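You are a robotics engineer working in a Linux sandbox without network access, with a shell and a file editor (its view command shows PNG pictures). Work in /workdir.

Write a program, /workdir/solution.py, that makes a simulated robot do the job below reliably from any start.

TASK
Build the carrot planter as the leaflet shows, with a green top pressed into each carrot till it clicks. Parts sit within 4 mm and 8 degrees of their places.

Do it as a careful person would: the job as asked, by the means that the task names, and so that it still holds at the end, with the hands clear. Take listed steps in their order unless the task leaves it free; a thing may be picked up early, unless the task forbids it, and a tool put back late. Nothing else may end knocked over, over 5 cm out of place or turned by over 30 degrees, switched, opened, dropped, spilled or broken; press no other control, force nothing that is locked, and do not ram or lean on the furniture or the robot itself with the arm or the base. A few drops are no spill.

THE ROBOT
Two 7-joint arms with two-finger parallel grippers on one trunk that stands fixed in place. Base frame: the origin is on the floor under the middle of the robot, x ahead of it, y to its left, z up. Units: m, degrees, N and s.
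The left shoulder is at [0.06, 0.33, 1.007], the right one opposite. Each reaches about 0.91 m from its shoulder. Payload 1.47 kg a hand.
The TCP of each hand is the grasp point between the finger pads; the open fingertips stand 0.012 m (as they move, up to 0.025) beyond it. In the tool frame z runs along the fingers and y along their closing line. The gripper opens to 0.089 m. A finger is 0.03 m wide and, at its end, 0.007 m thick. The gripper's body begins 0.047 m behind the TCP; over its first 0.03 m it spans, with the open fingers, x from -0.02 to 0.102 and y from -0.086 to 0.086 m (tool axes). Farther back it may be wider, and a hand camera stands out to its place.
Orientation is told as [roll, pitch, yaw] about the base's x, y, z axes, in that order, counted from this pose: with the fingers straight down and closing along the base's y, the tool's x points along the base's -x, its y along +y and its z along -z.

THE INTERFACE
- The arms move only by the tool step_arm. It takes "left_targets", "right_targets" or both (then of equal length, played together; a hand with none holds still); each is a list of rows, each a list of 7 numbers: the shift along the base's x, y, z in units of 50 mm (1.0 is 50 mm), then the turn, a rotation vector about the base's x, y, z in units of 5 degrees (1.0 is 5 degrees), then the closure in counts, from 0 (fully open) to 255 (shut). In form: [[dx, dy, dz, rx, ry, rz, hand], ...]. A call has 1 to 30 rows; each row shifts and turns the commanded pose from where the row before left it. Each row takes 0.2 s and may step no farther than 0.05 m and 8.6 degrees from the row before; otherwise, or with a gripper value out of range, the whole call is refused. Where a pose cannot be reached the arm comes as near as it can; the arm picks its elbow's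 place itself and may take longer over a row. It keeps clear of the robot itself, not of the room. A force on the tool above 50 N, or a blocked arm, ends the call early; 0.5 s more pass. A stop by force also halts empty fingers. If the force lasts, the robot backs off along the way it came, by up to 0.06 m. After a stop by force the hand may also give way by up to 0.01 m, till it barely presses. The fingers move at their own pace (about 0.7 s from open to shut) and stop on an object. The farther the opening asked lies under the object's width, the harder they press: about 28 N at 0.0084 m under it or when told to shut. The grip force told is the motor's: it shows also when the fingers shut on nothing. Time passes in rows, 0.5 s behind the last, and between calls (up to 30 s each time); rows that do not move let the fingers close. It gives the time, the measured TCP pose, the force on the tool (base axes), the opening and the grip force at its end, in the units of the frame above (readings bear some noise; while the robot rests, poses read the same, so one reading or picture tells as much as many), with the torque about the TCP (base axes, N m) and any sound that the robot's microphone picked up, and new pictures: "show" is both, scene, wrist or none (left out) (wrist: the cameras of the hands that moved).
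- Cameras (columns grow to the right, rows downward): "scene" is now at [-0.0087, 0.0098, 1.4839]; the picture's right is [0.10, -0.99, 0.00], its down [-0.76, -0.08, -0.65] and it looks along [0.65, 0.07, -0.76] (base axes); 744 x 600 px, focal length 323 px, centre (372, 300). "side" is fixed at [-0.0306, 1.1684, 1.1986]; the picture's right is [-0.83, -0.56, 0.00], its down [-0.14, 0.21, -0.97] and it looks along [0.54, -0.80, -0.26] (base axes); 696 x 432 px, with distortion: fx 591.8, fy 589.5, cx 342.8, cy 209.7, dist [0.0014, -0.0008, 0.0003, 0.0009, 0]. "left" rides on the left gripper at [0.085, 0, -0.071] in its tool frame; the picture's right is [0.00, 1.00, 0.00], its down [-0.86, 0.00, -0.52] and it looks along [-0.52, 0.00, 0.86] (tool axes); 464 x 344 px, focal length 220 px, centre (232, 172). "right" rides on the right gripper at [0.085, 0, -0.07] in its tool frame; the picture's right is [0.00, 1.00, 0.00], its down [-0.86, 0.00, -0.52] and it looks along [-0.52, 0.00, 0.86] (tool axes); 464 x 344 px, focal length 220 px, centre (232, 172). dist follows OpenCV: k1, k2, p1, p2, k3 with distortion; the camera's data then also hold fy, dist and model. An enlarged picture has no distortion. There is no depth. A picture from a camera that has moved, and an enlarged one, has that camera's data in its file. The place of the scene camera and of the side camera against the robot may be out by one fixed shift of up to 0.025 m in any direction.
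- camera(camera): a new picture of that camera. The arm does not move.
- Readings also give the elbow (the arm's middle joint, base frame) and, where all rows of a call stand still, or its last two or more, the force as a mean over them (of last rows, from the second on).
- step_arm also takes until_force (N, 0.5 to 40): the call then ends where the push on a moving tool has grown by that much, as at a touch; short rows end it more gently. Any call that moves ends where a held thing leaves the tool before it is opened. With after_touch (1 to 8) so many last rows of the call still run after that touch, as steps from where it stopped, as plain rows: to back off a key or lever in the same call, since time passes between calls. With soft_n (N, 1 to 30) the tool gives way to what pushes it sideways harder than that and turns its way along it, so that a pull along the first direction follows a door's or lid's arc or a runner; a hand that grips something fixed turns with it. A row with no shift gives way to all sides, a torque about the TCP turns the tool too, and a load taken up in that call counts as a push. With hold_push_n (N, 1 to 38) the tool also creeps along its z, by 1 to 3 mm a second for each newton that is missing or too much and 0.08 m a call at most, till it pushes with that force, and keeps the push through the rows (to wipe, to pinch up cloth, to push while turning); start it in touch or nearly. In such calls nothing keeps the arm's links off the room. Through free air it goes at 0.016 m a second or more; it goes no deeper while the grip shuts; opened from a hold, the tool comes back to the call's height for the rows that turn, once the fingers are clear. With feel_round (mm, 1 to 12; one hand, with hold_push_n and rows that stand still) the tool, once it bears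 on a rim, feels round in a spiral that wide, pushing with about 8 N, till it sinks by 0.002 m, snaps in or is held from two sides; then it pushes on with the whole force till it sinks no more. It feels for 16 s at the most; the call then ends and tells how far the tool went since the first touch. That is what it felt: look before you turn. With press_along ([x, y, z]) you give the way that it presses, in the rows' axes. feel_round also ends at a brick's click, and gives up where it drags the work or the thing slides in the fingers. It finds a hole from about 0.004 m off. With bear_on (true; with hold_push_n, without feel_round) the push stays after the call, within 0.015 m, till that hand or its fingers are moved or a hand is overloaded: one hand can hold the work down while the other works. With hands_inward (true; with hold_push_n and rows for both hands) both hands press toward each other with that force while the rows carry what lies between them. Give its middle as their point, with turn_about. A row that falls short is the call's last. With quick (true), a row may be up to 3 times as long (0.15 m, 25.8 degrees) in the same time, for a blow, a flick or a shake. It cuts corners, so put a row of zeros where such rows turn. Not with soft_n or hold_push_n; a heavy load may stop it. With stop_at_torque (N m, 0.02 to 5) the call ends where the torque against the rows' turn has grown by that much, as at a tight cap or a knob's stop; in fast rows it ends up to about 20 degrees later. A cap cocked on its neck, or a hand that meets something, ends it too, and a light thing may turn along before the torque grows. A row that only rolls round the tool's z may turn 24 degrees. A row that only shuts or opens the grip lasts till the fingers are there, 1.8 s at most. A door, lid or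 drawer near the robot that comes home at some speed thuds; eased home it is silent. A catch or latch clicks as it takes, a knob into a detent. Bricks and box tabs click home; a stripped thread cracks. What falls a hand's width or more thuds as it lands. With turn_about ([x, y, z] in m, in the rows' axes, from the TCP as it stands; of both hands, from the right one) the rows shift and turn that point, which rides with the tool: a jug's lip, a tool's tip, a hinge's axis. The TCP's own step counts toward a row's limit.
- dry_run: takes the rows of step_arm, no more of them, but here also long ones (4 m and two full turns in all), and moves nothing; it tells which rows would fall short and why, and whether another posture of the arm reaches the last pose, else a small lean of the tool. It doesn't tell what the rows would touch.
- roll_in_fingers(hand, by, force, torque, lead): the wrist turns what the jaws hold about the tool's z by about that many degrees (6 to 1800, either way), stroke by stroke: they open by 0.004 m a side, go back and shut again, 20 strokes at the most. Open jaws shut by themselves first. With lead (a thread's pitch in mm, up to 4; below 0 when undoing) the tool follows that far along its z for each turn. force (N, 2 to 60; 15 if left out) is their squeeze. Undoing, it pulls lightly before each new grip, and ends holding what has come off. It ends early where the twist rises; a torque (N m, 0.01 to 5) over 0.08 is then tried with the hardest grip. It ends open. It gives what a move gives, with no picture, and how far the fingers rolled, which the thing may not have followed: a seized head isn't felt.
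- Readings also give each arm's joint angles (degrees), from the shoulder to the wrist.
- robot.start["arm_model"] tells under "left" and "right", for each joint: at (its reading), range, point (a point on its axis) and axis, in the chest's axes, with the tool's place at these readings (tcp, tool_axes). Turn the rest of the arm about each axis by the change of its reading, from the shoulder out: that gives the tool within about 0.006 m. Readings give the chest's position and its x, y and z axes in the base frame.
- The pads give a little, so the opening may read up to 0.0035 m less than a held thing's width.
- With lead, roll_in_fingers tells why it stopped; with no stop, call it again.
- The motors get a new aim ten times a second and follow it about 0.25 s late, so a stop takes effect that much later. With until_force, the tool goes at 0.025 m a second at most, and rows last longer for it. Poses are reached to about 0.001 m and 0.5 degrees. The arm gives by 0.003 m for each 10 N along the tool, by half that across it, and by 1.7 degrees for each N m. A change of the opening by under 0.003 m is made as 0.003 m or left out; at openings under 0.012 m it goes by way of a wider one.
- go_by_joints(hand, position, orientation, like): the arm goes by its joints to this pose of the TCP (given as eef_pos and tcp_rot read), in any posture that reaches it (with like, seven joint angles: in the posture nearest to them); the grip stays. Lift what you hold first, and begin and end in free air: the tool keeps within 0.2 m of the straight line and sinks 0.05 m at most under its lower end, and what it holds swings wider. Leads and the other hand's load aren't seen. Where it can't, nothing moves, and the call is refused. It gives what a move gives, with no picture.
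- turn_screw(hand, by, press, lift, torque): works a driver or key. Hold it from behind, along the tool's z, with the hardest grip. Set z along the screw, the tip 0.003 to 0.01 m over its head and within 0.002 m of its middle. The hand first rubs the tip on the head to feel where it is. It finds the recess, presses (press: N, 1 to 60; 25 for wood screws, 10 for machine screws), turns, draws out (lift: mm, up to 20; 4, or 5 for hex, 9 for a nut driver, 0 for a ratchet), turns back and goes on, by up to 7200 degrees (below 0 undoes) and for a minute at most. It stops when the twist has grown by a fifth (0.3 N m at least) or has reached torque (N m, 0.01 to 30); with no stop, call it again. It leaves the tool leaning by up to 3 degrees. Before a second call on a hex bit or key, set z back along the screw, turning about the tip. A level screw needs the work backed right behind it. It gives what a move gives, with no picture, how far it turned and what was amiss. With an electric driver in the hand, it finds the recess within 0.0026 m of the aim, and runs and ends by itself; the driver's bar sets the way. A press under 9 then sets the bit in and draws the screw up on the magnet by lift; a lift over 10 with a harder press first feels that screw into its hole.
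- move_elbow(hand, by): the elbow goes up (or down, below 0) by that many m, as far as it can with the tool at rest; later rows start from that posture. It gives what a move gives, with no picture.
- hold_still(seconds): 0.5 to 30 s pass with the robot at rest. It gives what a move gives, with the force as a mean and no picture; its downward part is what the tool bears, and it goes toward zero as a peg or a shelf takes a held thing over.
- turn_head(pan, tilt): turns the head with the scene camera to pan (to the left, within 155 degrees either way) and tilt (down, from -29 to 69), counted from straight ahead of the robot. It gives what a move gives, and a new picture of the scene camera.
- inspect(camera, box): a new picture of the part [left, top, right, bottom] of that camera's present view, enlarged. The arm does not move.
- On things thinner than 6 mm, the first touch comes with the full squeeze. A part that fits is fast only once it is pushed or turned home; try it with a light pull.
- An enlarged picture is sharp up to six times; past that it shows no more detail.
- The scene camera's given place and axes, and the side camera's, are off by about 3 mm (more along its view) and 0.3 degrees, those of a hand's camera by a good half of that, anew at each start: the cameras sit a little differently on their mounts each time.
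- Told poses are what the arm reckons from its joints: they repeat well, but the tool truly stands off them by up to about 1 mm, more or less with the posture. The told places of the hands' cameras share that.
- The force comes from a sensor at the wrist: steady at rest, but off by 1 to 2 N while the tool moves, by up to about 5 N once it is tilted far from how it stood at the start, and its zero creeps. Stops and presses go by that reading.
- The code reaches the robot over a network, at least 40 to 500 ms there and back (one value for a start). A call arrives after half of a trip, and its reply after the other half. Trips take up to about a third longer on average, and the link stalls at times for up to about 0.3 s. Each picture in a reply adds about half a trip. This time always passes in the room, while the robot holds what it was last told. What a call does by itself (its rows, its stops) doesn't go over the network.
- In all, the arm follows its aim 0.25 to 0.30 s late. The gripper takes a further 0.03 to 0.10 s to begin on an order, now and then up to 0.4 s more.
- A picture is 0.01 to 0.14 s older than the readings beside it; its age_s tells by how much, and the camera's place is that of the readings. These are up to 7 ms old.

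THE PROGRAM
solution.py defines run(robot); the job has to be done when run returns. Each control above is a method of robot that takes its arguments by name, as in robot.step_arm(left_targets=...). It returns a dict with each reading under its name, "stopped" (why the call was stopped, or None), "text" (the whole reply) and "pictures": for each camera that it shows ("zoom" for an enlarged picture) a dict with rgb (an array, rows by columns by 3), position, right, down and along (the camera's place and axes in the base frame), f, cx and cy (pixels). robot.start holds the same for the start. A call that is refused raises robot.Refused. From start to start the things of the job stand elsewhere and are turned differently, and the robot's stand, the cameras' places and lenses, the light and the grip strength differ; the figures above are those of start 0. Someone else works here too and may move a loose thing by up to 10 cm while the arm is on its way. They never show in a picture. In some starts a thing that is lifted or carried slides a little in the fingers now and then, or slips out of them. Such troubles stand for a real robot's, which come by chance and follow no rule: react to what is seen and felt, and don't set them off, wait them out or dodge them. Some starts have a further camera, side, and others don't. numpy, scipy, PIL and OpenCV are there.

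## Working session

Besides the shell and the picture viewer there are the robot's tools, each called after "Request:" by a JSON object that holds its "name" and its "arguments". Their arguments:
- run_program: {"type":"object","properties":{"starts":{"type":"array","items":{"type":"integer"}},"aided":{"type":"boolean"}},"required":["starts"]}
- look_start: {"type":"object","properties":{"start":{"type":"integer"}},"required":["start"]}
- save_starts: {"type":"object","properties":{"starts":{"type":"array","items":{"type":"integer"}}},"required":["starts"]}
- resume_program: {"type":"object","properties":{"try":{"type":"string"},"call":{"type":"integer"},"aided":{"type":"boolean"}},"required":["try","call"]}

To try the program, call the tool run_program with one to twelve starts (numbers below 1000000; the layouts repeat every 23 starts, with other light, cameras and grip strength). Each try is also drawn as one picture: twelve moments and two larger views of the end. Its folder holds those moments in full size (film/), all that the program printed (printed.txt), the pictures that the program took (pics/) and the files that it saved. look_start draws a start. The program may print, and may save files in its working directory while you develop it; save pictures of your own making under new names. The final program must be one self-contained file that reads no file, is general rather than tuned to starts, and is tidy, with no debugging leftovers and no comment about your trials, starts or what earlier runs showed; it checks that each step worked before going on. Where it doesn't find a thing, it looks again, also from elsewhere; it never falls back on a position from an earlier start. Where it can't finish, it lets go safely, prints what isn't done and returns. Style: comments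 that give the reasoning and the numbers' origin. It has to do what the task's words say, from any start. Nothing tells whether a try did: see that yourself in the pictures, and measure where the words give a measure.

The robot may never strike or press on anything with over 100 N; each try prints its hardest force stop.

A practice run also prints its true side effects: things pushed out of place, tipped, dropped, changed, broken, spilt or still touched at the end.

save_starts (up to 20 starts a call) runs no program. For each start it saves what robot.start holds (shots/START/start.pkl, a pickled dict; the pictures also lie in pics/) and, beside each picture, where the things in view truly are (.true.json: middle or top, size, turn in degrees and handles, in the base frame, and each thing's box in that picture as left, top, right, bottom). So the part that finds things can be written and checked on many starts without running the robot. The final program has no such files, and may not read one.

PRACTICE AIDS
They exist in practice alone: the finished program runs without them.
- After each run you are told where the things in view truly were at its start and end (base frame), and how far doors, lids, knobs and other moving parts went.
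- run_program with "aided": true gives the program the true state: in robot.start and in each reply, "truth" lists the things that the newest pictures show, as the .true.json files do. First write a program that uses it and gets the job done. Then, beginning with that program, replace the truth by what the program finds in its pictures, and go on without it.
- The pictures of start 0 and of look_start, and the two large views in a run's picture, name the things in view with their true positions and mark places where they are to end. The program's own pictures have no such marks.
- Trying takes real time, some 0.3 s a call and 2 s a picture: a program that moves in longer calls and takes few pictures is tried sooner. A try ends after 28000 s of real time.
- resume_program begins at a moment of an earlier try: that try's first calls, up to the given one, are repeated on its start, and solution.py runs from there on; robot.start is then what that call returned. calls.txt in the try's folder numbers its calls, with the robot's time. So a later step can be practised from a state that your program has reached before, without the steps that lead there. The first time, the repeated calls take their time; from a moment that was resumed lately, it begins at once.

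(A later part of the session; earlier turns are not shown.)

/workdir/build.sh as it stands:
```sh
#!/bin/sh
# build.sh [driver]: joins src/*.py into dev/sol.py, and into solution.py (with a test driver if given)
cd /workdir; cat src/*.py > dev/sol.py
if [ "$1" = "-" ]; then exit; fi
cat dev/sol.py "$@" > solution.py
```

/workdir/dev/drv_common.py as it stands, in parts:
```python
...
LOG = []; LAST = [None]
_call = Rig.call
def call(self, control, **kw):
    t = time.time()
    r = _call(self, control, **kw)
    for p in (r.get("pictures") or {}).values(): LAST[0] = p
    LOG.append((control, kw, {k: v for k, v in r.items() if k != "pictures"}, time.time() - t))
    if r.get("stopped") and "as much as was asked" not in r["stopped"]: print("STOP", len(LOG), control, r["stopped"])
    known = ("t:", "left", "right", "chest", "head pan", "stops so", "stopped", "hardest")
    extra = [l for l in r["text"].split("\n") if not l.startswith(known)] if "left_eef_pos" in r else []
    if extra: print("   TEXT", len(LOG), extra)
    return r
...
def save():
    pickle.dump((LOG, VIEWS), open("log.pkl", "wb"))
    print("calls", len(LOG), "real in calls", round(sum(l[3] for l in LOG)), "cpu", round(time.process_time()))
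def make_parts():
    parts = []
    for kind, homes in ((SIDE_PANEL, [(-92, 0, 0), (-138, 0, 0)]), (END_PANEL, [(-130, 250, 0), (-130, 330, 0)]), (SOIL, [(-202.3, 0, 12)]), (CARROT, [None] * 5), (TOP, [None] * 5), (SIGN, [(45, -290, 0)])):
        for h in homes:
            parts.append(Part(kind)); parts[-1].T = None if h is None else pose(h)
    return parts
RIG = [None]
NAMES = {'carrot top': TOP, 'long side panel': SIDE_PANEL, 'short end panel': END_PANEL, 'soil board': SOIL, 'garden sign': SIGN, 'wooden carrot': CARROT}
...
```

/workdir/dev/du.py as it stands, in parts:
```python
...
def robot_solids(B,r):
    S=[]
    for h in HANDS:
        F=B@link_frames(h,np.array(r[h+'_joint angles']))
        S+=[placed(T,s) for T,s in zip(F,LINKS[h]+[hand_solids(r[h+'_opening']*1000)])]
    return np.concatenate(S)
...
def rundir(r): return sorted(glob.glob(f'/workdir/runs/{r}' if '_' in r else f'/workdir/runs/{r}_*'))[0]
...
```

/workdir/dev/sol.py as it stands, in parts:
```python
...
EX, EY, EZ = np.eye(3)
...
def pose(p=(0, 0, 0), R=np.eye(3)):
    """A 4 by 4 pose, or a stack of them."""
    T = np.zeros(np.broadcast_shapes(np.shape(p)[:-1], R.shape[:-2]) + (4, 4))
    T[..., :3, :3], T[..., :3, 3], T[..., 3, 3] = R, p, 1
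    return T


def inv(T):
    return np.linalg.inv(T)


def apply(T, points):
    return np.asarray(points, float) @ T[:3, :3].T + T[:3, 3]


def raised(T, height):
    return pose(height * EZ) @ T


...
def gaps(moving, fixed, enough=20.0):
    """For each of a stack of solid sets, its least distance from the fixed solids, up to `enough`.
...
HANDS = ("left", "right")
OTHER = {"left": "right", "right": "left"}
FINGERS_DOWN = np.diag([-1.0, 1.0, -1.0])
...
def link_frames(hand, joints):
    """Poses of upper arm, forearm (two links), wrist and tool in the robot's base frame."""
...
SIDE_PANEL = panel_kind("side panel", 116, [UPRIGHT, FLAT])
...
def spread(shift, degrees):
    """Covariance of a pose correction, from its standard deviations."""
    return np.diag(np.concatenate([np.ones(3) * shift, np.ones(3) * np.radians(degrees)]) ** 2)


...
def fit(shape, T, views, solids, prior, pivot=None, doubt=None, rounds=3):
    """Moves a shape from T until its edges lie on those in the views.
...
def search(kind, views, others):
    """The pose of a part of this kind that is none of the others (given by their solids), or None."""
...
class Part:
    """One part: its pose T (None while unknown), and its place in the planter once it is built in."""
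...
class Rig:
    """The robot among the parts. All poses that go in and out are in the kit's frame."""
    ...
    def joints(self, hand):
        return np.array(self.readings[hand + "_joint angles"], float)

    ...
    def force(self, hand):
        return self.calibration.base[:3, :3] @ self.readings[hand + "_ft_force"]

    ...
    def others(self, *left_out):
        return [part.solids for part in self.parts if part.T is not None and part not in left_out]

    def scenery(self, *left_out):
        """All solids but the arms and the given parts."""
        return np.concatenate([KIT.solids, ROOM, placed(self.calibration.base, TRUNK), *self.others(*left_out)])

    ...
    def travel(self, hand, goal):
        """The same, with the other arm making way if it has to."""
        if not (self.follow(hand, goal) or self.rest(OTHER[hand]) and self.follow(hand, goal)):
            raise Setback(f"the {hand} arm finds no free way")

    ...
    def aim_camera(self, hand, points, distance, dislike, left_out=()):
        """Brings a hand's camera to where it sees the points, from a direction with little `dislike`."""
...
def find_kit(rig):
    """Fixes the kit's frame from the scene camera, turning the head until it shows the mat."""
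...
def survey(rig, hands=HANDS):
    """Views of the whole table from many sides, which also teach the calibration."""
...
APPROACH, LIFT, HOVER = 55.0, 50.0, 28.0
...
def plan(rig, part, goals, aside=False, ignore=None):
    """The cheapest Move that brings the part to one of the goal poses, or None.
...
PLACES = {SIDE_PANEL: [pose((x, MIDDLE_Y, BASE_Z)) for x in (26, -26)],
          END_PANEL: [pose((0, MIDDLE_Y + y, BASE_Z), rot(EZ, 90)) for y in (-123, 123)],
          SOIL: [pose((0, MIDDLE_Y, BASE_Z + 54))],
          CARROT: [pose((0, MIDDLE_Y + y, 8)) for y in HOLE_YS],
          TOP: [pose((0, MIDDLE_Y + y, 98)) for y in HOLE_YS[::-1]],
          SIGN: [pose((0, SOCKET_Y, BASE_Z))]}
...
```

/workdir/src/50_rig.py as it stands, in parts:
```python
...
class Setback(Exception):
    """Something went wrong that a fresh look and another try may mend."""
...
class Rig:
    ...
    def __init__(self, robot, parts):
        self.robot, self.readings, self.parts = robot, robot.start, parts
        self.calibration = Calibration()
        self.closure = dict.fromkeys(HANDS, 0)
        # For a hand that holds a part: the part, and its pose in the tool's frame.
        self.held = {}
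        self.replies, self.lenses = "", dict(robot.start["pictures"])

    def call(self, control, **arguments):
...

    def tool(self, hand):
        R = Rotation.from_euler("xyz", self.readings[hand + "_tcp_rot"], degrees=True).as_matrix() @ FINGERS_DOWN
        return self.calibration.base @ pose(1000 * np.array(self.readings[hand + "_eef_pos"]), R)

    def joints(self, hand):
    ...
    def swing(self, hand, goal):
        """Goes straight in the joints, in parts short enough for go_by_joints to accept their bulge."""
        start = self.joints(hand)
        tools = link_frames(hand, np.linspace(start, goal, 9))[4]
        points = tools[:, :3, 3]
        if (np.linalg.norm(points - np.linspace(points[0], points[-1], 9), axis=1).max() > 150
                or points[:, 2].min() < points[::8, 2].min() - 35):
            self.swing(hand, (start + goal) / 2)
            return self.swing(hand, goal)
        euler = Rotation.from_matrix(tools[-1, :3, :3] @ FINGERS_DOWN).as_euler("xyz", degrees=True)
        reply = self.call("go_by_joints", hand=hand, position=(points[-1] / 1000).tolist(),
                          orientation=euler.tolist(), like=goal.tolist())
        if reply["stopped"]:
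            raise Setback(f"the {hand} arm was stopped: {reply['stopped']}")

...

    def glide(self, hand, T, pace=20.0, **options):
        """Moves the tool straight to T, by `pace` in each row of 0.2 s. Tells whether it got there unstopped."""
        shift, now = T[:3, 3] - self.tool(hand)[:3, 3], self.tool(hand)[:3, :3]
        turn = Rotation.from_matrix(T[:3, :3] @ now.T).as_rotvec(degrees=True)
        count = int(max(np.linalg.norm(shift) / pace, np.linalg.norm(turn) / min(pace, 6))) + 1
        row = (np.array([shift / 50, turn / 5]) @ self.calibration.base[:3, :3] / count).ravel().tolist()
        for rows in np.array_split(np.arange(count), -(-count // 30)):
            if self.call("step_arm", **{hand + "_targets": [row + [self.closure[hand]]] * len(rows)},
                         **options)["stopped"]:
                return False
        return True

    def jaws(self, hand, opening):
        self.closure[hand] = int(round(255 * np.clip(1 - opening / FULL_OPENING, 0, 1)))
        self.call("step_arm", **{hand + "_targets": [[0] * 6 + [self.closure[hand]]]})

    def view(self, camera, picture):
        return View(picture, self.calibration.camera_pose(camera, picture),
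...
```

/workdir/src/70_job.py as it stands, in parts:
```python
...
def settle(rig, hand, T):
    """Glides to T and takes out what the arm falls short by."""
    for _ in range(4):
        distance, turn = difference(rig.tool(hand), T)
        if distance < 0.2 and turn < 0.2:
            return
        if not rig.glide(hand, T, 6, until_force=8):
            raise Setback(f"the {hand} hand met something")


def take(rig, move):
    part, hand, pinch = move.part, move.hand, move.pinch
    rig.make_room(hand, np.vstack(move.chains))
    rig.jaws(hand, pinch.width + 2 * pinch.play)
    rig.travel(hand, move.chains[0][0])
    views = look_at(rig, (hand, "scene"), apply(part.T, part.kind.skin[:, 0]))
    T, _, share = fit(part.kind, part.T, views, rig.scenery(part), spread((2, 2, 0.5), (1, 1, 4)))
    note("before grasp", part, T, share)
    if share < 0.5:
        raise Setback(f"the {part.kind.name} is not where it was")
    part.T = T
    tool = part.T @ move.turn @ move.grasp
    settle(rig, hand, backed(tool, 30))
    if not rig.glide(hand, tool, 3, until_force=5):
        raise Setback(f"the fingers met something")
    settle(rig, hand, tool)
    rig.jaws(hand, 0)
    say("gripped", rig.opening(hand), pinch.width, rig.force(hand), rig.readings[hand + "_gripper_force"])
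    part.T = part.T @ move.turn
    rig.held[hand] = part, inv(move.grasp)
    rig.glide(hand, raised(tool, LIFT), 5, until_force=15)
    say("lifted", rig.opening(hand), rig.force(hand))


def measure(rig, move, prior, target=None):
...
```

View /workdir/runs/009_start2/film.png

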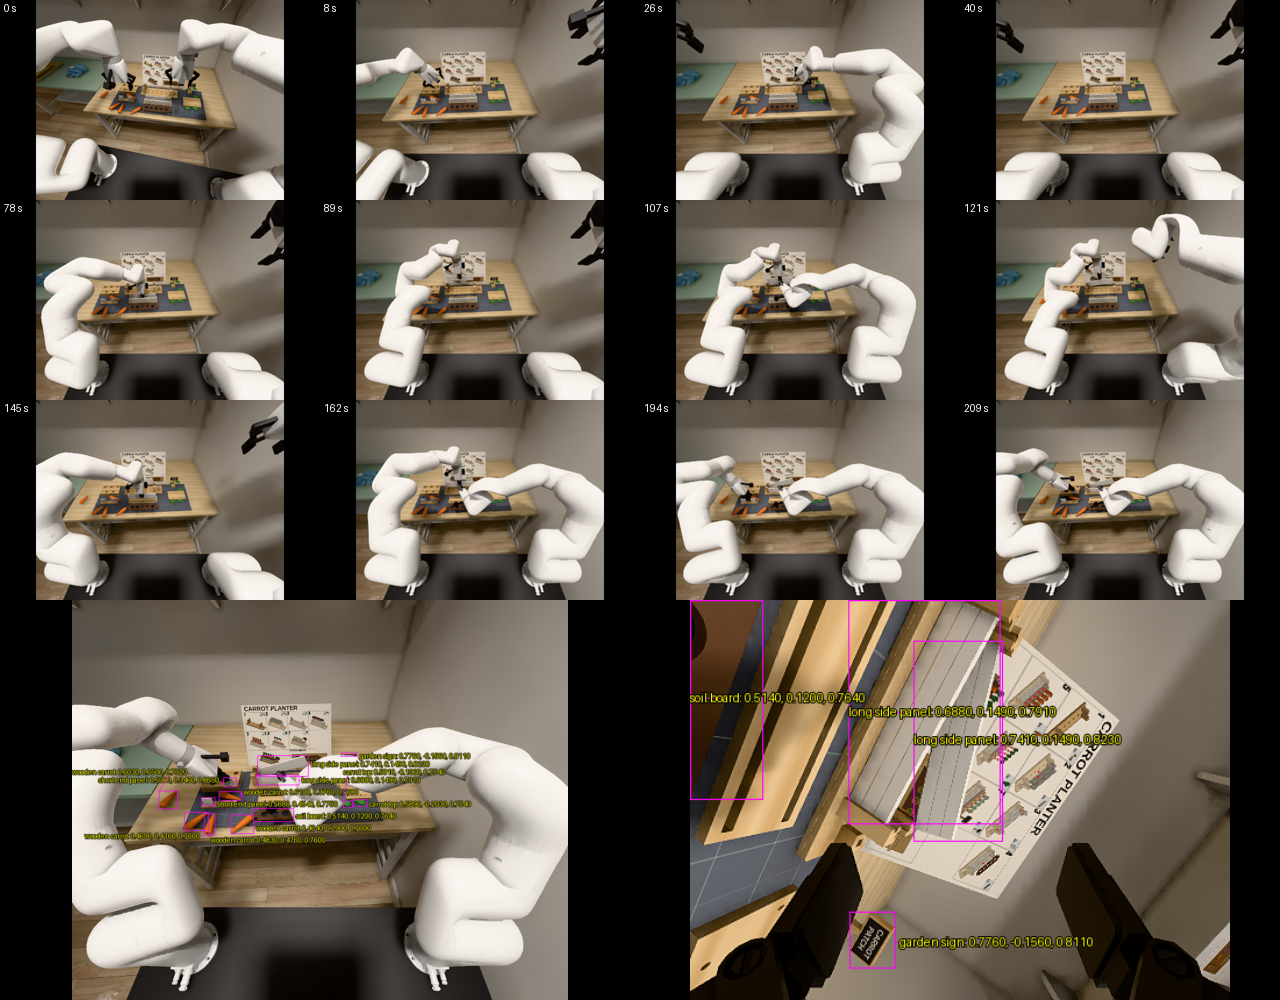

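```bash
cd /workdir/dev && cat > c10.py <<'E'
from du import *
L,D=pickle.load(open(rundir('009')+'/log.pkl','rb'))[:2]
cmd=None
for i,(c,kw,r,dt) in enumerate(L,1):
    if 'left_eef_pos' not in r or i>70: continue
    if c=='go_by_joints' and kw['hand']=='left':
        cmd=np.array(kw['position'])*1000; R=Rotation.from_euler('xyz',kw['orientation'],degrees=True)
    elif c=='step_arm' and 'left_targets' in kw:
        for row in kw['left_targets']:
            cmd=cmd+50*np.array(row[:3]); R=Rotation.from_rotvec(5*np.array(row[3:6]),degrees=True)*R
    else: continue
    if i>27: print(i,c[:4],cmd.round(2),(1000*np.array(r['left_eef_pos'])).round(1),R.as_euler('xyz',degrees=True).round(2),r['left_tcp_rot'],round(dt,1))
print(L[67][2]['text'])
import collections
t=collections.defaultdict(list)
for c,kw,r,dt in L: t[c+str(kw.get('camera',''))].append(dt)
print({k:(len(v),round(np.mean(v),2)) for k,v in t.items()})
E
python c10.py; tail -3 ../runs/009_start2/calls.txt | cut -c1-400
```

```text
28 step [ 321.21  330.   1333.48] [ 321.3  330.  1333.5] [  0.  25. 180.] [0.2, 24.9, -179.8] 9.4
29 go_b [622.52 126.04 854.59] [622.6 125.8 853.6] [  0.64   0.11 -86.9 ] [0.6, 0.0, -87.2] 1.7
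32 step [622.47 126.52 830.64] [622.8 126.7 830.5] [  0.72   0.07 -86.75] [0.6, 0.0, -86.7] 1.0
33 step [622.21 126.11 829.8 ] [622.9 125.4 829.7] [  0.8    0.04 -87.09] [0.6, 0.0, -87.2] 0.6
34 step [621.86 127.   829.75] [621.8 126.6 829.9] [  0.87   0.   -86.93] [0.6, 0.0, -87.2] 0.5
35 step [622.6  126.68 829.5 ] [622.7 126.7 829.7] [  0.95  -0.04 -86.77] [1.1, 0.0, -86.7] 0.5
36 step [622.81 126.27 799.46] [622.1 126.6 799.9] [  0.53  -0.07 -87.12] [0.5, 0.1, -87.2] 1.4
37 step [623.61 125.95 799.22] [623.1 126.5 800.1] [  0.71  -0.21 -86.96] [0.6, 0.0, -87.2] 0.7
38 step [623.41 125.74 798.77] [623.1 126.4 799. ] [  0.79  -0.24 -86.8 ] [0.5, -0.5, -86.7] 0.5
39 step [623.21 125.63 799.43] [623.1 126.3 800.2] [  0.97   0.22 -87.15] [1.1, 0.0, -87.2] 0.5
40 step [623.01 125.61 798.88] [623.4 126.2 800. ] [  0.55   0.18 -86.99] [0.5, 0.0, -87.2] 0.5
41 step [623.01 125.61 798.88] [623.3 126.3 800. ] [  0.55   0.18 -86.99] [0.5, 0.0, -87.1] 0.9
42 step [622.63 125.59 848.54] [622.5 126.2 849.7] [  0.73   0.15 -86.93] [0.6, 0.0, -86.7] 2.6
43 go_b [680.06 132.21 936.49] [680.1 132.4 936.4] [ -3.11   4.67 -90.55] [-3.0, 4.8, -90.7] 1.4
44 go_b [739.94 152.47 909.03] [740.7 152.7 908.8] [ -0.01   0.01 -86.99] [0.1, -0.2, -86.9] 1.1
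50 step [740.1  152.32 889.78] [740.  152.  890.7] [ -1.36   0.23 -86.93] [-1.4, 0.3, -86.9] 1.4
51 step [740.25 153.27 888.83] [740.1 152.9 889.2] [ -1.2   -0.06 -86.86] [-1.0, -0.2, -86.9] 0.8
52 step [740.31 153.32 889.37] [740.2 153.4 889.7] [ -1.44   0.16 -86.78] [-1.5, 0.3, -86.9] 0.7
53 step [740.26 152.86 889.42] [740.2 153.1 889.7] [ -1.19  -0.13 -86.71] [-1.0, -0.2, -86.9] 0.9
57 step [740.55 152.4  884.59] [740.7 152.2 884.4] [ -1.6    0.15 -86.58] [-1.6, 0.4, -86.7] 0.9
58 step [740.35 152.83 885.05] [740.5 152.2 885.2] [ -1.42  -0.16 -86.65] [-1.7, -0.2, -86.7] 0.7
59 step [740.34 153.26 884.72] [740.8 153.5 884.9] [ -1.13   0.12 -86.72] [-1.1, 0.1, -86.6] 0.7
60 step [740.04 152.39 884.68] [740.3 151.9 884.5] [ -1.45   0.1  -86.89] [-1.1, 0.3, -86.7] 0.7
64 step [739.96 152.78 883.78] [739.7 153.1 883.5] [ -1.75  -0.18 -87.04] [-1.7, -0.1, -87.1] 0.9
65 step [740.48 151.97 883.87] [740.9 151.8 884. ] [ -1.44  -0.07 -86.79] [-1.6, -0.1, -86.7] 0.7
66 step [739.81 152.47 883.46] [739.9 152.9 883.9] [ -1.24   0.04 -86.94] [-1.1, -0.2, -86.6] 0.8
67 step [740.13 151.86 883.16] [740.2 152.  883.3] [ -1.55   0.26 -87.19] [-1.6, 0.4, -87.2] 0.9
68 step [740.15 152.15 875.45] [740.3 152.  880. ] [ -1.35  -0.13 -86.84] [-1.5, -0.4, -87.2] 2.2
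69 step [740.15 152.15 875.45] [740.3 151.9 880. ] [ -1.35  -0.13 -86.84] [-1.5, 0.2, -86.7] 1.1
70 step [741.6  152.05 930.43] [738.3 152.2 911.4] [ -1.35  -0.13 -86.84] [-1.2, 0.0, -86.8] 1.5
t: 114.5
left_eef_pos: [0.7403, 0.152, 0.88]
left_tcp_rot: [-1.5, -0.4, -87.2]
left_ft_force: [0.3, 0.1, 0.4]
left_moment: [-0.04, 0.01, -0.04]
left_opening: 0.0061
left_gripper_force: 23.4
left_joint angles: [9.6, 62.5, 14.7, 35.8, -12.2, 84.0, 110.9]
left_elbow: [0.3369, 0.2699, 1.0972]
right_eef_pos: [0.5909, 0.0949, 0.9144]
right_tcp_rot: [64.4, -21.9, -58.9]
right_ft_force: [-0.4, 0.2, 0.3]
right_moment: [-0.02, 0.03, -0.05]
right_opening: 0.0889
right_gripper_force: 0.1
right_joint angles: [-4.6, 36.8, 52.9, 112.1, -135.2, 43.1, 9.3]
right_elbow: [0.2639, -0.304, 1.223]
left joints allow a turn about the tool's z of: [290.0, -70.0]
chest position: [-0.0002, 0.0001, 1.0071]
chest axes: [[1.0, 0.0, 0.0], [0.0, 1.0, 0.0], [0.0, 0.0, 1.0]]
head pan, tilt: [0.0, 50.1]
stopped in row 9 (left hand): the force on the tool changed by as much as was asked; the commanded pose now lies on the row's line, as far along as the tool got
{'turn_head': (1, np.float64(1.04)), 'cameraleft': (5, np.float64(0.43)), 'cameraright': (5, np.float64(0.39)), 'go_by_joints': (28, np.float64(1.39)), 'inspectscene': (12, np.float64(0.68)), 'step_arm': (68, np.float64(1.15)), 'inspectleft': (9, np.float64(0.49)), 'inspectright': (6, np.float64(0.5))}
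132 204.6 s step_arm
133 207.4 s step_arm
134 208.8 s go_by_joints
```

```bash
cd /workdir && cat > dev/d3.py <<'E'
def run(robot):
    def go(rows, **k):
        r = robot.step_arm(left_targets=[[a/50 for a in row[:3]] + [a/5 for a in row[3:]] + [0] for row in rows], **k)
        return np.r_[1000*np.array(r["left_eef_pos"]), r["left_tcp_rot"]]
    def gj(p, o):
        r = robot.go_by_joints(hand="left", position=[a/1000 for a in p], orientation=o, like=[13,31,8,94,-6,55,116])
        return np.r_[1000*np.array(r["left_eef_pos"]), r["left_tcp_rot"]]
    p0 = gj([620.3, 150.3, 950.3], [0.2, 0.2, -87.2]); print(p0)
    for axis in (0, 1, 2):
        d = np.zeros(6); d[axis] = 0.2
        print(axis, "+", np.array([go([d])[axis] for _ in range(12)]))
        print(axis, "-", np.array([go([-d])[axis] for _ in range(12)]))
    for axis in (3, 5):
        d = np.zeros(6); d[axis] = 0.1
        print(axis, "+", np.array([go([d])[axis + (axis == 3)] for _ in range(10)]))
        print(axis, "-", np.array([go([-d])[axis + (axis == 3)] for _ in range(10)]))
    print("30 x .04", go([[.04, .14, .26, .004, .014, .04]] * 30), go([[.04, .14, .26, .004, .014, .04]] * 30))
    print("back", go([[-2.4, -8.4, -15.6, -.24, -.84, -2.4]]))
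    for k in range(8): print("gj", gj([620 + .2 * k, 150 + .2 * k, 950 + .2 * k], [0.1 * k, 0.1 * k, -87 + 0.1 * k]), go([[0, 0, -5, 0, 0, 0]]), go([[0, 0, 5, 0, 0, 0]]))
E
./build.sh dev/d3.py
```

```text
(no output)
```

Request:
{"name": "run_program", "arguments": {"starts": [2], "aided": true}}

```text
start 2: the program ran to its end; ended at 153 s after 140 calls; force stops 0; side effects: none; picture: runs/010_start2/film.png
truly, at the start (base frame, m): long side panel middle [0.624, 0.126, 0.775], turned -87.0 degrees; short end panel middle [0.572, 0.374, 0.775], turned -87.0 degrees; long side panel middle [0.578, 0.124, 0.775], turned -87.0 degrees; short end panel middle [0.568, 0.454, 0.775], turned -87.0 degrees; soil board middle [0.514, 0.12, 0.764], turned -87.0 degrees; wooden carrot middle [0.464, 0.29, 0.76], turned 48.0 degrees; wooden carrot middle [0.469, 0.416, 0.76], turned -85.0 degrees; wooden carrot middle [0.483, 0.476, 0.76], turned -122.0 degrees; wooden carrot middle [0.61, 0.376, 0.76], turned 165.0 degrees; wooden carrot middle [0.603, 0.65, 0.752], turned 80.0 degrees; garden sign middle [0.776, -0.156, 0.811], turned -87.0 degrees; carrot top middle [0.828, -0.144, 0.75], turned -119.0 degrees; carrot top middle [0.589, -0.203, 0.754], turned -14.0 degrees; carrot top middle [0.857, -0.215, 0.746], turned 123.0 degrees; carrot top middle [0.725, -0.217, 0.754], turned 166.0 degrees; carrot top middle [0.581, -0.136, 0.754], turned -20.0 degrees
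truly, at the end (base frame, m): long side panel middle [0.624, 0.126, 0.775], turned -87.0 degrees; short end panel middle [0.572, 0.374, 0.775], turned -87.0 degrees; long side panel middle [0.578, 0.124, 0.775], turned -87.0 degrees; short end panel middle [0.568, 0.454, 0.775], turned -87.0 degrees; soil board middle [0.514, 0.12, 0.764], turned -87.0 degrees; wooden carrot middle [0.464, 0.29, 0.76], turned 48.0 degrees; wooden carrot middle [0.469, 0.416, 0.76], turned -85.0 degrees; wooden carrot middle [0.483, 0.476, 0.76], turned -122.0 degrees; wooden carrot middle [0.61, 0.376, 0.76], turned 165.0 degrees; wooden carrot middle [0.603, 0.65, 0.752], turned 80.0 degrees; garden sign middle [0.776, -0.156, 0.811], turned -87.0 degrees; carrot top middle [0.828, -0.144, 0.75], turned -119.0 degrees; carrot top middle [0.589, -0.203, 0.754], turned -14.0 degrees; carrot top middle [0.857, -0.215, 0.746], turned 123.0 degrees; carrot top middle [0.725, -0.217, 0.754], turned 166.0 degrees; carrot top middle [0.581, -0.136, 0.754], turned -20.0 degrees
22.2 623. ]
0 - [623.  622.2 622.  622.  622.  622.  622.  620.7 620.7 620.7 620.7 620.7]
1 + [150.1 151.  150.9 150.9 150.9 152.4 152.3 152.3 152.2 152.2 152.2 153.4]
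1 - [153.2 151.9 152.  152.  152.1 152.  150.8 151.  151.  151.  151.  149.6]
2 + [950.1 950.1 951.1 951.  951.  951.  951.  952.2 952.1 952.1 952.1 952.1]
2 - [953.1 951.9 952.  952.  952.  952.  951.1 951.2 951.2 951.2 951.2 949.8]
3 + [0.1 0.1 0.6 0.6 0.6 0.6 0.6 0.6 1.1 1.1]
3 - [1.1 1.1 1.1 0.6 0.6 0.6 0.6 0.6 0.1 0.1]
5 + [-87.2 -87.2 -86.7 -86.7 -86.7 -86.7 -86.7 -86.2 -86.2 -86.2]
5 - [-86.2 -86.2 -86.2 -86.7 -86.7 -86.7 -86.7 -86.7 -87.2 -87.2]
30 x .04 [ 6.200e+02  1.536e+02  9.589e+02  2.000e-01  1.000e-01 -8.620e+01] [ 6.201e+02  1.568e+02  9.684e+02 -4.000e-01  1.000e-01 -8.470e+01]
back [ 6.180e+02  1.484e+02  9.537e+02  5.000e-01  2.000e-01 -8.720e+01]
gj [ 6.197e+02  1.497e+02  9.499e+02  0.000e+00  1.000e-01 -8.720e+01] [ 6.199e+02  1.498e+02  9.445e+02  0.000e+00  1.000e-01 -8.720e+01] [ 6.199e+02  1.497e+02  9.504e+02  0.000e+00  1.000e-01 -8.720e+01]
gj [ 6.199e+02  1.498e+02  9.502e+02  0.000e+00  1.000e-01 -8.720e+01] [ 6.201e+02  1.498e+02  9.456e+02  0.000e+00  1.000e-01 -8.720e+01] [ 6.202e+02  1.501e+02  9.505e+02  0.000e+00  1.000e-01 -8.720e+01]
gj [ 6.201e+02  1.501e+02  9.502e+02  0.000e+00  1.000e-01 -8.670e+01] [ 6.201e+02  1.500e+02  9.458e+02  0.000e+00  1.000e-01 -8.670e+01] [ 6.205e+02  1.499e+02  9.502e+02  0.000e+00  1.000e-01 -8.670e+01]
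gj [ 6.210e+02  1.513e+02  9.510e+02  5.000e-01  2.000e-01 -8.670e+01] [ 6.203e+02  1.504e+02  9.455e+02  5.000e-01  2.000e-01 -8.670e+01] [ 6.203e+02  1.507e+02  9.511e+02  5.000e-01  2.000e-01 -8.670e+01]
gj [ 6.203e+02  1.507e+02  9.506e+02  5.000e-01  2.000e-01 -8.670e+01] [ 6.207e+02  1.507e+02  9.458e+02  5.000e-01  2.000e-01 -8.670e+01] [ 6.212e+02  1.510e+02  9.504e+02  5.000e-01  2.000e-01 -8.670e+01]
gj [ 6.213e+02  1.510e+02  9.503e+02  4.000e-01  6.000e-01 -8.670e+01] [ 6.214e+02  1.508e+02  9.461e+02  4.000e-01  7.000e-01 -8.670e+01] [ 6.209e+02  1.510e+02  9.511e+02  5.000e-01  6.000e-01 -8.670e+01]
gj [ 6.209e+02  1.510e+02  9.508e+02  4.000e-01  7.000e-01 -8.670e+01] [ 6.210e+02  1.510e+02  9.465e+02  4.000e-01  7.000e-01 -8.670e+01] [ 6.207e+02  1.508e+02  9.517e+02  5.000e-01  6.000e-01 -8.670e+01]
gj [ 6.210e+02  1.509e+02  9.512e+02  6.000e-01  7.000e-01 -8.640e+01] [ 6.215e+02  1.511e+02  9.464e+02  6.000e-01  7.000e-01 -8.640e+01] [ 6.214e+02  1.511e+02  9.515e+02  6.000e-01  7.000e-01 -8.640e+01]
```

```bash
cd /workdir
python - <<'E'
p='src/50_rig.py'; s=open(p).read()
a=s.index('    def glide('); b=s.index('    def jaws(')
s=s[:a]+'''    def glide(self, hand, T, pace=20.0, **options):
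        """Moves the tool straight to T, by `pace` in each row of 0.2 s. Tells whether it got there unstopped."""
        start, end = self.aims[hand], inv(self.calibration.base) @ T
        shift = end[:3, 3] - start[:3, 3]
        turn = Rotation.from_matrix(end[:3, :3] @ start[:3, :3].T).as_rotvec(degrees=True)
        count = min(30, int(max(np.linalg.norm(shift) / pace, np.linalg.norm(turn) / min(pace, 6))) + 1)
        # The robot rounds each row to 0.1 mm, which must not add up.
        steps = np.diff(np.round(np.linspace(0, shift, count + 1), 1), axis=0)
        rows = [[*(step / 50).tolist(), *(turn / count / 5).tolist(), self.closure[hand]] for step in steps]
        stopped = self.call("step_arm", **{hand + "_targets": rows}, **options)["stopped"]
        if stopped:
            share = np.clip((self.told(hand) - start)[:3, 3] @ shift / (shift @ shift + 1e-6), 0, 1)
            end = pose(start[:3, 3] + share * shift, self.told(hand)[:3, :3] if turn @ turn > 1 else end[:3, :3])
        self.aims[hand] = end
        return not stopped

'''+s[b:]
s=s.replace('''    def tool(self, hand):
        R = Rotation.from_euler("xyz", self.readings[hand + "_tcp_rot"], degrees=True).as_matrix() @ FINGERS_DOWN
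        return self.calibration.base @ pose(1000 * np.array(self.readings[hand + "_eef_pos"]), R)
''','''    def told(self, hand):
        R = Rotation.from_euler("xyz", self.readings[hand + "_tcp_rot"], degrees=True).as_matrix() @ FINGERS_DOWN
        return pose(1000 * np.array(self.readings[hand + "_eef_pos"]), R)

    def tool(self, hand):
        return self.calibration.base @ self.told(hand)
''')
s=s.replace('''        self.closure = dict.fromkeys(HANDS, 0)
''','''        # What the hands were last told, in the base frame: rows count from there and not from where they are.
        self.aims, self.closure = {hand: self.told(hand) for hand in HANDS}, dict.fromkeys(HANDS, 0)
''')
s=s.replace('''        if reply["stopped"]:
            raise Setback(f"the {hand} arm was stopped''','''        self.aims[hand] = self.told(hand) if reply["stopped"] else tools[-1]
        if reply["stopped"]:
            raise Setback(f"the {hand} arm was stopped''')
open(p,'w').write(s)
E
cd dev; cat > c11.py <<'E'
from du import *
L,D=pickle.load(open(rundir('009')+'/log.pkl','rb'))[:2]
B=D[-1]['base']; r=L[-1][2]
for h in HANDS: print(h,r[h+'_joint angles'],(B@link_frames(h,np.array(r[h+'_joint angles'])))[:,:3,3].round())
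S=robot_solids(B,r); n=len(S)//2
print(gaps(S[None,:n],S[n:],500))
print(L[-1][1])
E
python c11.py; cat c8.log
```

```text
left [-17.2, 34.3, -0.2, 84.5, -147.1, -56.3, 61.8] [[-644.  233.  259.]
 [-442.  284.  472.]
 [-115.  368.  375.]
 [-115.  368.  375.]
 [-116.  229.  157.]]
right [-3.0, 28.3, 53.2, 120.8, -132.0, 44.7, 15.2] [[-678. -426.  260.]
 [-508. -402.  503.]
 [-356. -149.  312.]
 [-356. -149.  312.]
 [-178.  -30.  168.]]
[161.02]
{'hand': 'left', 'position': [0.5874395140373233, 0.3540394409963553, 0.9047018904072626], 'orientation': [-14.810694757512007, 24.440984443166762, 93.32151911061307], 'like': [-17.165081653896152, 34.2408089117024, -0.22093374696393653, 84.53996553570818, -147.07116893188126, -56.24279311420939, 61.75]}
007_start2 L2  0.5/0.93 0.7/0.88 0.5/0.84 1.1/0.88 0.8/0.92 1.6/0.82 | 0.7 0.2 1.2 1.0 1.5 | 1.0 0.8 1.2 1.1 0.5
007_start9 L9  0.6/0.90 0.6/0.93 0.4/0.80 0.4/0.84 0.5/0.92 0.9/0.84 | 0.5 1.3 0.7 1.2 1.2 | 0.6 0.8 0.4 0.6 0.4
008_start12 L12  0.4/0.93 0.4/0.93 0.6/0.85 0.8/0.85 0.7/0.93 0.5/0.79 | 0.6 0.7 0.5 0.4 0.7 | 0.7 0.7 0.8 0.7 1.5
008_start31 L8  0.9/0.93 0.4/0.91 0.9/0.84 0.8/0.84 0.8/0.95 2.0/0.75 | 0.6 0.1 0.7 0.6 0.7 | 1.2 0.5 0.6 0.4 0.9
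008_start33 L10  0.8/0.91 0.9/0.93 0.4/0.85 0.2/0.85 0.7/0.95 1.9/0.77 | 0.8 0.3 0.3 0.4 0.3 | 0.5 0.8 1.1 0.9 0.6
008_start47 L1  0.5/0.92 0.8/0.93 0.4/0.87 0.6/0.95 0.8/0.94 1.2/0.82 | 0.7 0.6 1.0 0.6 0.3 | 0.7 1.1 1.0 0.5 1.7
008_start5 L5  0.7/0.95 0.6/0.95 1.4/0.53 11.3/0.33 1.6/0.94 1.2/0.74 | 0.8 0.4 0.8 1.1 0.6 | 1.3 0.9 1.5 1.2 1.4
008_start52 L6  1.3/0.91 0.6/0.93 0.6/0.86 0.5/0.85 1.1/0.95 0.4/0.85 | 0.3 0.6 0.7 0.5 0.4 | 1.4 1.0 1.6 0.6 0.7
008_start57 L11  0.4/0.93 0.7/0.94 0.6/0.85 0.7/0.85 0.8/0.96 0.6/0.78 | 0.6 0.7 0.7 0.4 0.9 | 0.9 1.3 0.9 1.3 1.4
008_start69 L0  2.0/0.88 2.0/0.90 2.0/0.85 2.2/0.84 2.5/0.91 2.3/0.74 | 1.9 1.5 2.0 2.1 2.1 | 2.7 1.3 2.4 1.7 2.0
008_start7 L7  0.4/0.92 0.5/0.93 0.5/0.91 0.4/0.92 0.9/0.96 0.7/0.84 | 0.4 0.3 0.7 0.4 0.4 | 1.2 0.5 1.0 0.8 1.0
008_start72 L3  0.8/0.91 0.8/0.92 1.0/0.83 0.5/0.83 1.0/0.95 1.8/0.81 | 1.0 0.7 0.9 1.2 0.7 | 1.0 1.1 1.2 0.8 1.0
008_start96 L4  1.8/0.91 1.8/0.94 1.3/0.87 1.2/0.89 2.3/0.93 2.6/0.75 | 1.5 1.7 1.0 1.7 1.9 | NONE
```

```bash
cd /workdir && python - <<'E'
p='dev/drv_common.py'; s=open(p).read()
s=s.replace('''    r = _call(self, control, **kw)
''','''    try: r = _call(self, control, **kw)
    except Setback as e:
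        print("REFUSED", len(LOG) + 1, e, self.joints(kw["hand"]) if "hand" in kw else "", np.round(kw.get("like", 0), 1))
        LOG.append((control, kw, {}, 0))
        raise
''')
s=s.replace('''    print("calls", len(LOG)''','''    pickle.dump(STATES, open("states.pkl", "wb"))
    print("calls", len(LOG)''')
s+='''STATES = {}
KINDS = {k.name: k for k in NAMES.values()}
def snapshot(rig):
    import copy
    STATES[len(LOG)] = copy.deepcopy(dict(cal=vars(rig.calibration), parts=[dict(vars(p), kind=p.kind.name) for p in rig.parts], aims=rig.aims, closure=rig.closure,
        held={h: (rig.parts.index(p), s) for h, (p, s) in rig.held.items()}))
    STATES["lenses"] = rig.lenses
def restore(robot, run, n):
    S = pickle.load(open(f"/workdir/runs/{run}/states.pkl", "rb")); s = S[n]
    parts = []
    for d in s["parts"]:
        parts.append(Part(KINDS[d["kind"]])); vars(parts[-1]).update(dict(d, kind=KINDS[d["kind"]]))
    robot.start["pictures"] = S["lenses"]
    if "left_eef_pos" not in robot.start: robot.start.update({k: v for k, v in robot.hold_still(seconds=0.5).items() if k != "pictures"}); n += 1
    rig = RIG[0] = Rig(robot, parts)
    vars(rig.calibration).update(s["cal"]); rig.aims, rig.closure = s["aims"], s["closure"]
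    rig.held = {h: (parts[i], seat) for h, (i, seat) in s["held"].items()}
    LOG.extend([("old", {}, {}, 0)] * n)
    return rig
def begin(robot):
    rig = RIG[0] = Rig(robot, make_parts())
    find_kit(rig)
    views = survey(rig)
    for part in rig.parts:
        if part.T is not None: part.T = fit(part.kind, part.T, views, rig.scenery(part), spread(3, 3), doubt=spread(1, 1))[0]
    for part in rig.parts:
        if part.T is None: part.T = search(part.kind, views, rig.others())
    return rig
'''
open(p,'w').write(s)
p='src/70_job.py'; s=open(p).read()
a=s.index('    """Glides to T and takes'); b=s.index('def take(')
s=s[:a]+'''    if not rig.glide(hand, T, 5, until_force=8):
        raise Setback(f"the {hand} hand met something")


'''+s[b:]
s=s.replace("    settle(rig, hand, tool)\n","")
open(p,'w').write(s)
E
cat > dev/d4.py <<'E'
def run(robot):
    try:
        rig = begin(robot)
        part = rig.parts[0]
        m = plan(rig, part, PLACES[SIDE_PANEL][1:]); hand = m.hand
        take(rig, m)
        rig.travel(hand, m.chains[1][2])
        closing = rig.tool(hand)[:3, 1]
        foot = apply(part.T, np.array([[0, 0, 0.0]]))
        rig.aim_camera(OTHER[hand], np.vstack([foot, foot - (HOVER - 3) * EZ]), 260, lambda outward: 6 * (1 - np.abs(outward @ closing)), (part,))
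        measure(rig, m, spread((3, 0.7, 3), (2, 8, 2)))
        settle(rig, hand, raised(m.goal, 66 + 3) @ inv(rig.held[hand][1]))
        snapshot(rig)
        ends = lambda: (apply(part.T, [[0, 116, 0], [0, -116, 0]]) - apply(m.goal, [[0, 116, 66], [0, -116, 66]])).round(1).ravel()
        for dx, dy in [(0, 0), (1, 0), (-1, 0), (0, 1), (0, -1), (2, 0), (-2, 0), (0, 2), (0, -2), (3, 0), (0, 3), (0, -3)]:
            measure(rig, m, spread(1, 2))
            G = pose((dx, dy, 66)) @ m.goal @ inv(rig.held[hand][1])
            settle(rig, hand, raised(G, 2))
            before = ends()
            free = rig.glide(hand, raised(G, -7), 0.8, until_force=8)
            print("PROBE", dx, dy, free, before, ends(), rig.force(hand), rig.readings[hand + "_moment"])
            measure(rig, m, spread(1, 2))
            print("   seen", ends())
            rig.glide(hand, raised(G, 8), 3)
    finally:
        save()
E
./build.sh dev/drv_common.py dev/d4.py
```

```text
(no output)
```

Request:
{"name": "run_program", "arguments": {"starts": [2], "aided": true}}

```text
start 2: the program ran to its end; ended at 195 s after 142 calls; force stops 0; side effects: cp side0 is still touched; picture: runs/011_start2/film.png
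truly, at the start (base frame, m): long side panel middle [0.624, 0.126, 0.775], turned -87.0 degrees; short end panel middle [0.572, 0.374, 0.775], turned -87.0 degrees; long side panel middle [0.578, 0.124, 0.775], turned -87.0 degrees; short end panel middle [0.568, 0.454, 0.775], turned -87.0 degrees; soil board middle [0.514, 0.12, 0.764], turned -87.0 degrees; wooden carrot middle [0.464, 0.29, 0.76], turned 48.0 degrees; wooden carrot middle [0.469, 0.416, 0.76], turned -85.0 degrees; wooden carrot middle [0.483, 0.476, 0.76], turned -122.0 degrees; wooden carrot middle [0.61, 0.376, 0.76], turned 165.0 degrees; wooden carrot middle [0.603, 0.65, 0.752], turned 80.0 degrees; garden sign middle [0.776, -0.156, 0.811], turned -87.0 degrees; carrot top middle [0.828, -0.144, 0.75], turned -119.0 degrees; carrot top middle [0.589, -0.203, 0.754], turned -14.0 degrees; carrot top middle [0.857, -0.215, 0.746], turned 123.0 degrees; carrot top middle [0.725, -0.217, 0.754], turned 166.0 degrees; carrot top middle [0.581, -0.136, 0.754], turned -20.0 degrees
truly, at the end (base frame, m): long side panel middle [0.688, 0.147, 0.865], turned 93.0 degrees; short end panel middle [0.572, 0.374, 0.775], turned -87.0 degrees; long side panel middle [0.578, 0.124, 0.775], turned -87.0 degrees; short end panel middle [0.568, 0.454, 0.775], turned -87.0 degrees; soil board middle [0.514, 0.12, 0.764], turned -87.0 degrees; wooden carrot middle [0.464, 0.29, 0.76], turned 48.0 degrees; wooden carrot middle [0.469, 0.416, 0.76], turned -85.0 degrees; wooden carrot middle [0.483, 0.476, 0.76], turned -122.0 degrees; wooden carrot middle [0.61, 0.376, 0.76], turned 165.0 degrees; wooden carrot middle [0.603, 0.65, 0.752], turned 80.0 degrees; garden sign middle [0.776, -0.156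, 0.811], turned -87.0 degrees; carrot top middle [0.828, -0.144, 0.75], turned -119.0 degrees; carrot top middle [0.589, -0.203, 0.754], turned -14.0 degrees; carrot top middle [0.857, -0.215, 0.746], turned 123.0 degrees; carrot top middle [0.725, -0.217, 0.754], turned 166.0 degrees; carrot top middle [0.581, -0.136, 0.754], turned -20.0 degrees
.1  0.2 -0.4] [ 0.   0.4 -0. ] err [-0.36  0.26 -0.08] 1
PROBE -2 0 False [-1.5  0.2  2.4 -2.1  0.2  2.1] [-1.2  0.5 -0.2 -2.2  0.5 -0. ] [-0.12 -0.29  0.5 ] [0.1, 0.02, 0.02]
  [100] in hand side panel [-27.5  20.2  82.3] tilt 0.5 share 0.87 moved [ 0.2 -0.2  0.4] [ 0.  -0.4 -0.1] err [ 0.33 -0.07 -0.4 ] 1
   seen [-1.1  0.2  0.2 -1.9  0.2  0.4]
  [104] in hand side panel [-28.1  19.5  90. ] tilt 0.5 share 0.87 moved [-0.   0.1 -0. ] [-0.   0.   0.1] err [-0.23  0.21 -0.71] 1
PROBE 0 2 True [ 0.3  1.7  2.5 -0.3  1.7  2.3] [ 0.7  1.  -5.9  0.1  1.  -4.1] [ 0.3  -1.92  3.6 ] [0.32, 0.0, 0.04]
  [108] in hand side panel [-26.1  21.5  77.2] tilt 1.7 share 0.91 moved [-0.5  0.5  0.3] [ 1.3 -0.1 -0.1] err [-0.16  0.49 -0.46] 2
   seen [-0.1  1.5 -8.2 -0.1  1.4 -1.3]
  [112] in hand side panel [-26.4  22.4  89.7] tilt 1.3 share 0.85 moved [ 0.4  0.5 -0.1] [0.1 0.4 0.1] err [-0.29  0.56  0.01] 2
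PROBE 0 -2 True [ 0.3 -2.6  1.8 -0.4 -2.6  1.8] [ 1.1 -2.2 -4.4  0.5 -2.2 -6.8] [-0.25  0.92  3.3 ] [-0.33, -0.01, -0.04]
  [116] in hand side panel [-25.6  16.4  77.1] tilt 2.7 share 0.95 moved [-0.4 -1.4  0.7] [-2.  -0.1 -0.1] err [ 0.38  0.42 -0.61] 3
   seen [  0.5  -3.5   0.4   0.3  -3.8 -10.2]
  [120] in hand side panel [-26.2  16.8  90.5] tilt 2.0 share 0.87 moved [ 0.5  0.  -0.1] [-0.   0.   0.1] err [-0.15  0.59 -0.17] 2
PROBE 3 0 False [3.6 0.2 1.6 2.3 0.2 1.4] [ 3.4 -0.3  0.1  1.7 -0.3 -0.9] [ 0.09 -0.2   0.8 ] [-0.05, 0.0, 0.09]
  [124] in hand side panel [-23.5  19.5  81.9] tilt 0.3 share 0.96 moved [-0.1 -0.2  0.3] [ 0.  -0.2  0.1] err [0.46 0.57 0.18] 1
   seen [ 3.4 -0.5  0.3  1.5 -0.5 -0.6]
  [128] in hand side panel [-23.3  20.5  90. ] tilt 0.4 share 0.85 moved [-0.1  0.2 -0.5] [0.  0.5 0. ] err [-0.16  0.36 -0.7 ] 1
PROBE 0 3 True [-0.5  3.   1.6 -0.1  3.   0.8] [ 0.4  2.5 -5.4  0.4  2.5 -3.8] [-0.49 -1.78  3.1 ] [0.38, 0.07, 0.07]
  [132] in hand side panel [-25.7  23.6  78.1] tilt 2.4 share 0.96 moved [-0.1  1.   0.7] [ 1.9 -0.5 -0.2] err [-0.13  0.32  0.36] 2
   seen [-0.2  3.6 -8.5  0.8  3.5  0.6]
  [136] in hand side panel [-26.3  24.2  90.5] tilt 2.1 share 0.85 moved [-0.1  0.3 -0.6] [0.3 0.7 0.1] err [-0.36  0.05 -0.24] 2
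PROBE 0 -3 True [-0.9 -3.5  1.6 -0.4 -3.5  1.5] [ 0.4 -3.9 -3.5  1.3 -3.9 -6.4] [-0.75  0.94  3.1 ] [-0.28, -0.01, -0.07]
  [141] in hand side panel [-25.   15.2  77.7] tilt 2.2 share 0.89 moved [ 0.1 -0.9  0.6] [-1.5 -0.2 -0. ] err [ 0.19  0.16 -0.  ] 2
   seen [ 0.5 -4.7  0.2  1.5 -4.9 -8.8]
calls 142 real in calls 145 cpu 35
```

```bash
cd /workdir && grep -E "PROBE|seen|STOP|TEXT" runs/011_start2/printed.txt | tr -s ' '
```

```text
PROBE 0 0 True [ 0.5 0.2 1.2 -0.3 0.2 2.1] [ 1. 0. -7.5 0.2 0. -6.6] [ 0.29 -0.12 -0.2 ] [0.0, 0.04, 0.0]
 seen [ 0.3 0.1 -7.2 0.2 0.1 -6.7]
PROBE 1 0 True [1. 0.6 1.5 0.5 0.6 2.7] [ 1.2 0.1 -7.4 0.6 0.1 -6.2] [ 0.09 -0.11 0. ] [0.01, 0.01, 0.01]
 seen [ 1.4 -0.2 -6.9 0.5 -0.2 -6.4]
PROBE -1 0 True [-1. 0.3 1.2 -1.6 0.3 2.3] [-0. -0.7 -5.6 -1.1 -0.7 -2.9] [ 1.42 -1.48 3.6 ] [0.32, -0.04, 0.11]
 seen [ 0. 0.2 -8.1 -1.2 0. 0.5]
PROBE 0 1 True [ 0.5 1.1 1.8 -0.6 1.1 1.6] [ 0.6 1. -6.8 -0.1 1. -6.6] [ 0.09 -0.2 0.1 ] [0.05, -0.01, -0.01]
 seen [ 0.2 0.9 -6.7 -0. 0.9 -7.1]
PROBE 0 -1 True [ 0.5 -1.1 2.4 -0. -1.1 2.3] [ 0.2 -0.9 -7.3 0.1 -0.9 -7.4] [ 0. -0. -0.1] [0.01, -0.01, 0.0]
 seen [ 0.3 -0.9 -6.9 0.3 -0.9 -7.5]
PROBE 2 0 False [2.5 0.2 2.1 1.9 0.2 1.8] [ 2.6 0.2 -0. 2.1 0.2 0.1] [-0.14 -0.69 0.8 ] [0.16, -0.01, 0.0]
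 seen [3.4 0.2 0.3 2.6 0.2 0.4]
PROBE -2 0 False [-1.5 0.2 2.4 -2.1 0.2 2.1] [-1.2 0.5 -0.2 -2.2 0.5 -0. ] [-0.12 -0.29 0.5 ] [0.1, 0.02, 0.02]
 seen [-1.1 0.2 0.2 -1.9 0.2 0.4]
PROBE 0 2 True [ 0.3 1.7 2.5 -0.3 1.7 2.3] [ 0.7 1. -5.9 0.1 1. -4.1] [ 0.3 -1.92 3.6 ] [0.32, 0.0, 0.04]
 seen [-0.1 1.5 -8.2 -0.1 1.4 -1.3]
PROBE 0 -2 True [ 0.3 -2.6 1.8 -0.4 -2.6 1.8] [ 1.1 -2.2 -4.4 0.5 -2.2 -6.8] [-0.25 0.92 3.3 ] [-0.33, -0.01, -0.04]
 seen [ 0.5 -3.5 0.4 0.3 -3.8 -10.2]
PROBE 3 0 False [3.6 0.2 1.6 2.3 0.2 1.4] [ 3.4 -0.3 0.1 1.7 -0.3 -0.9] [ 0.09 -0.2 0.8 ] [-0.05, 0.0, 0.09]
 seen [ 3.4 -0.5 0.3 1.5 -0.5 -0.6]
PROBE 0 3 True [-0.5 3. 1.6 -0.1 3. 0.8] [ 0.4 2.5 -5.4 0.4 2.5 -3.8] [-0.49 -1.78 3.1 ] [0.38, 0.07, 0.07]
 seen [-0.2 3.6 -8.5 0.8 3.5 0.6]
PROBE 0 -3 True [-0.9 -3.5 1.6 -0.4 -3.5 1.5] [ 0.4 -3.9 -3.5 1.3 -3.9 -6.4] [-0.75 0.94 3.1 ] [-0.28, -0.01, -0.07]
 seen [ 0.5 -4.7 0.2 1.5 -4.9 -8.8]
```

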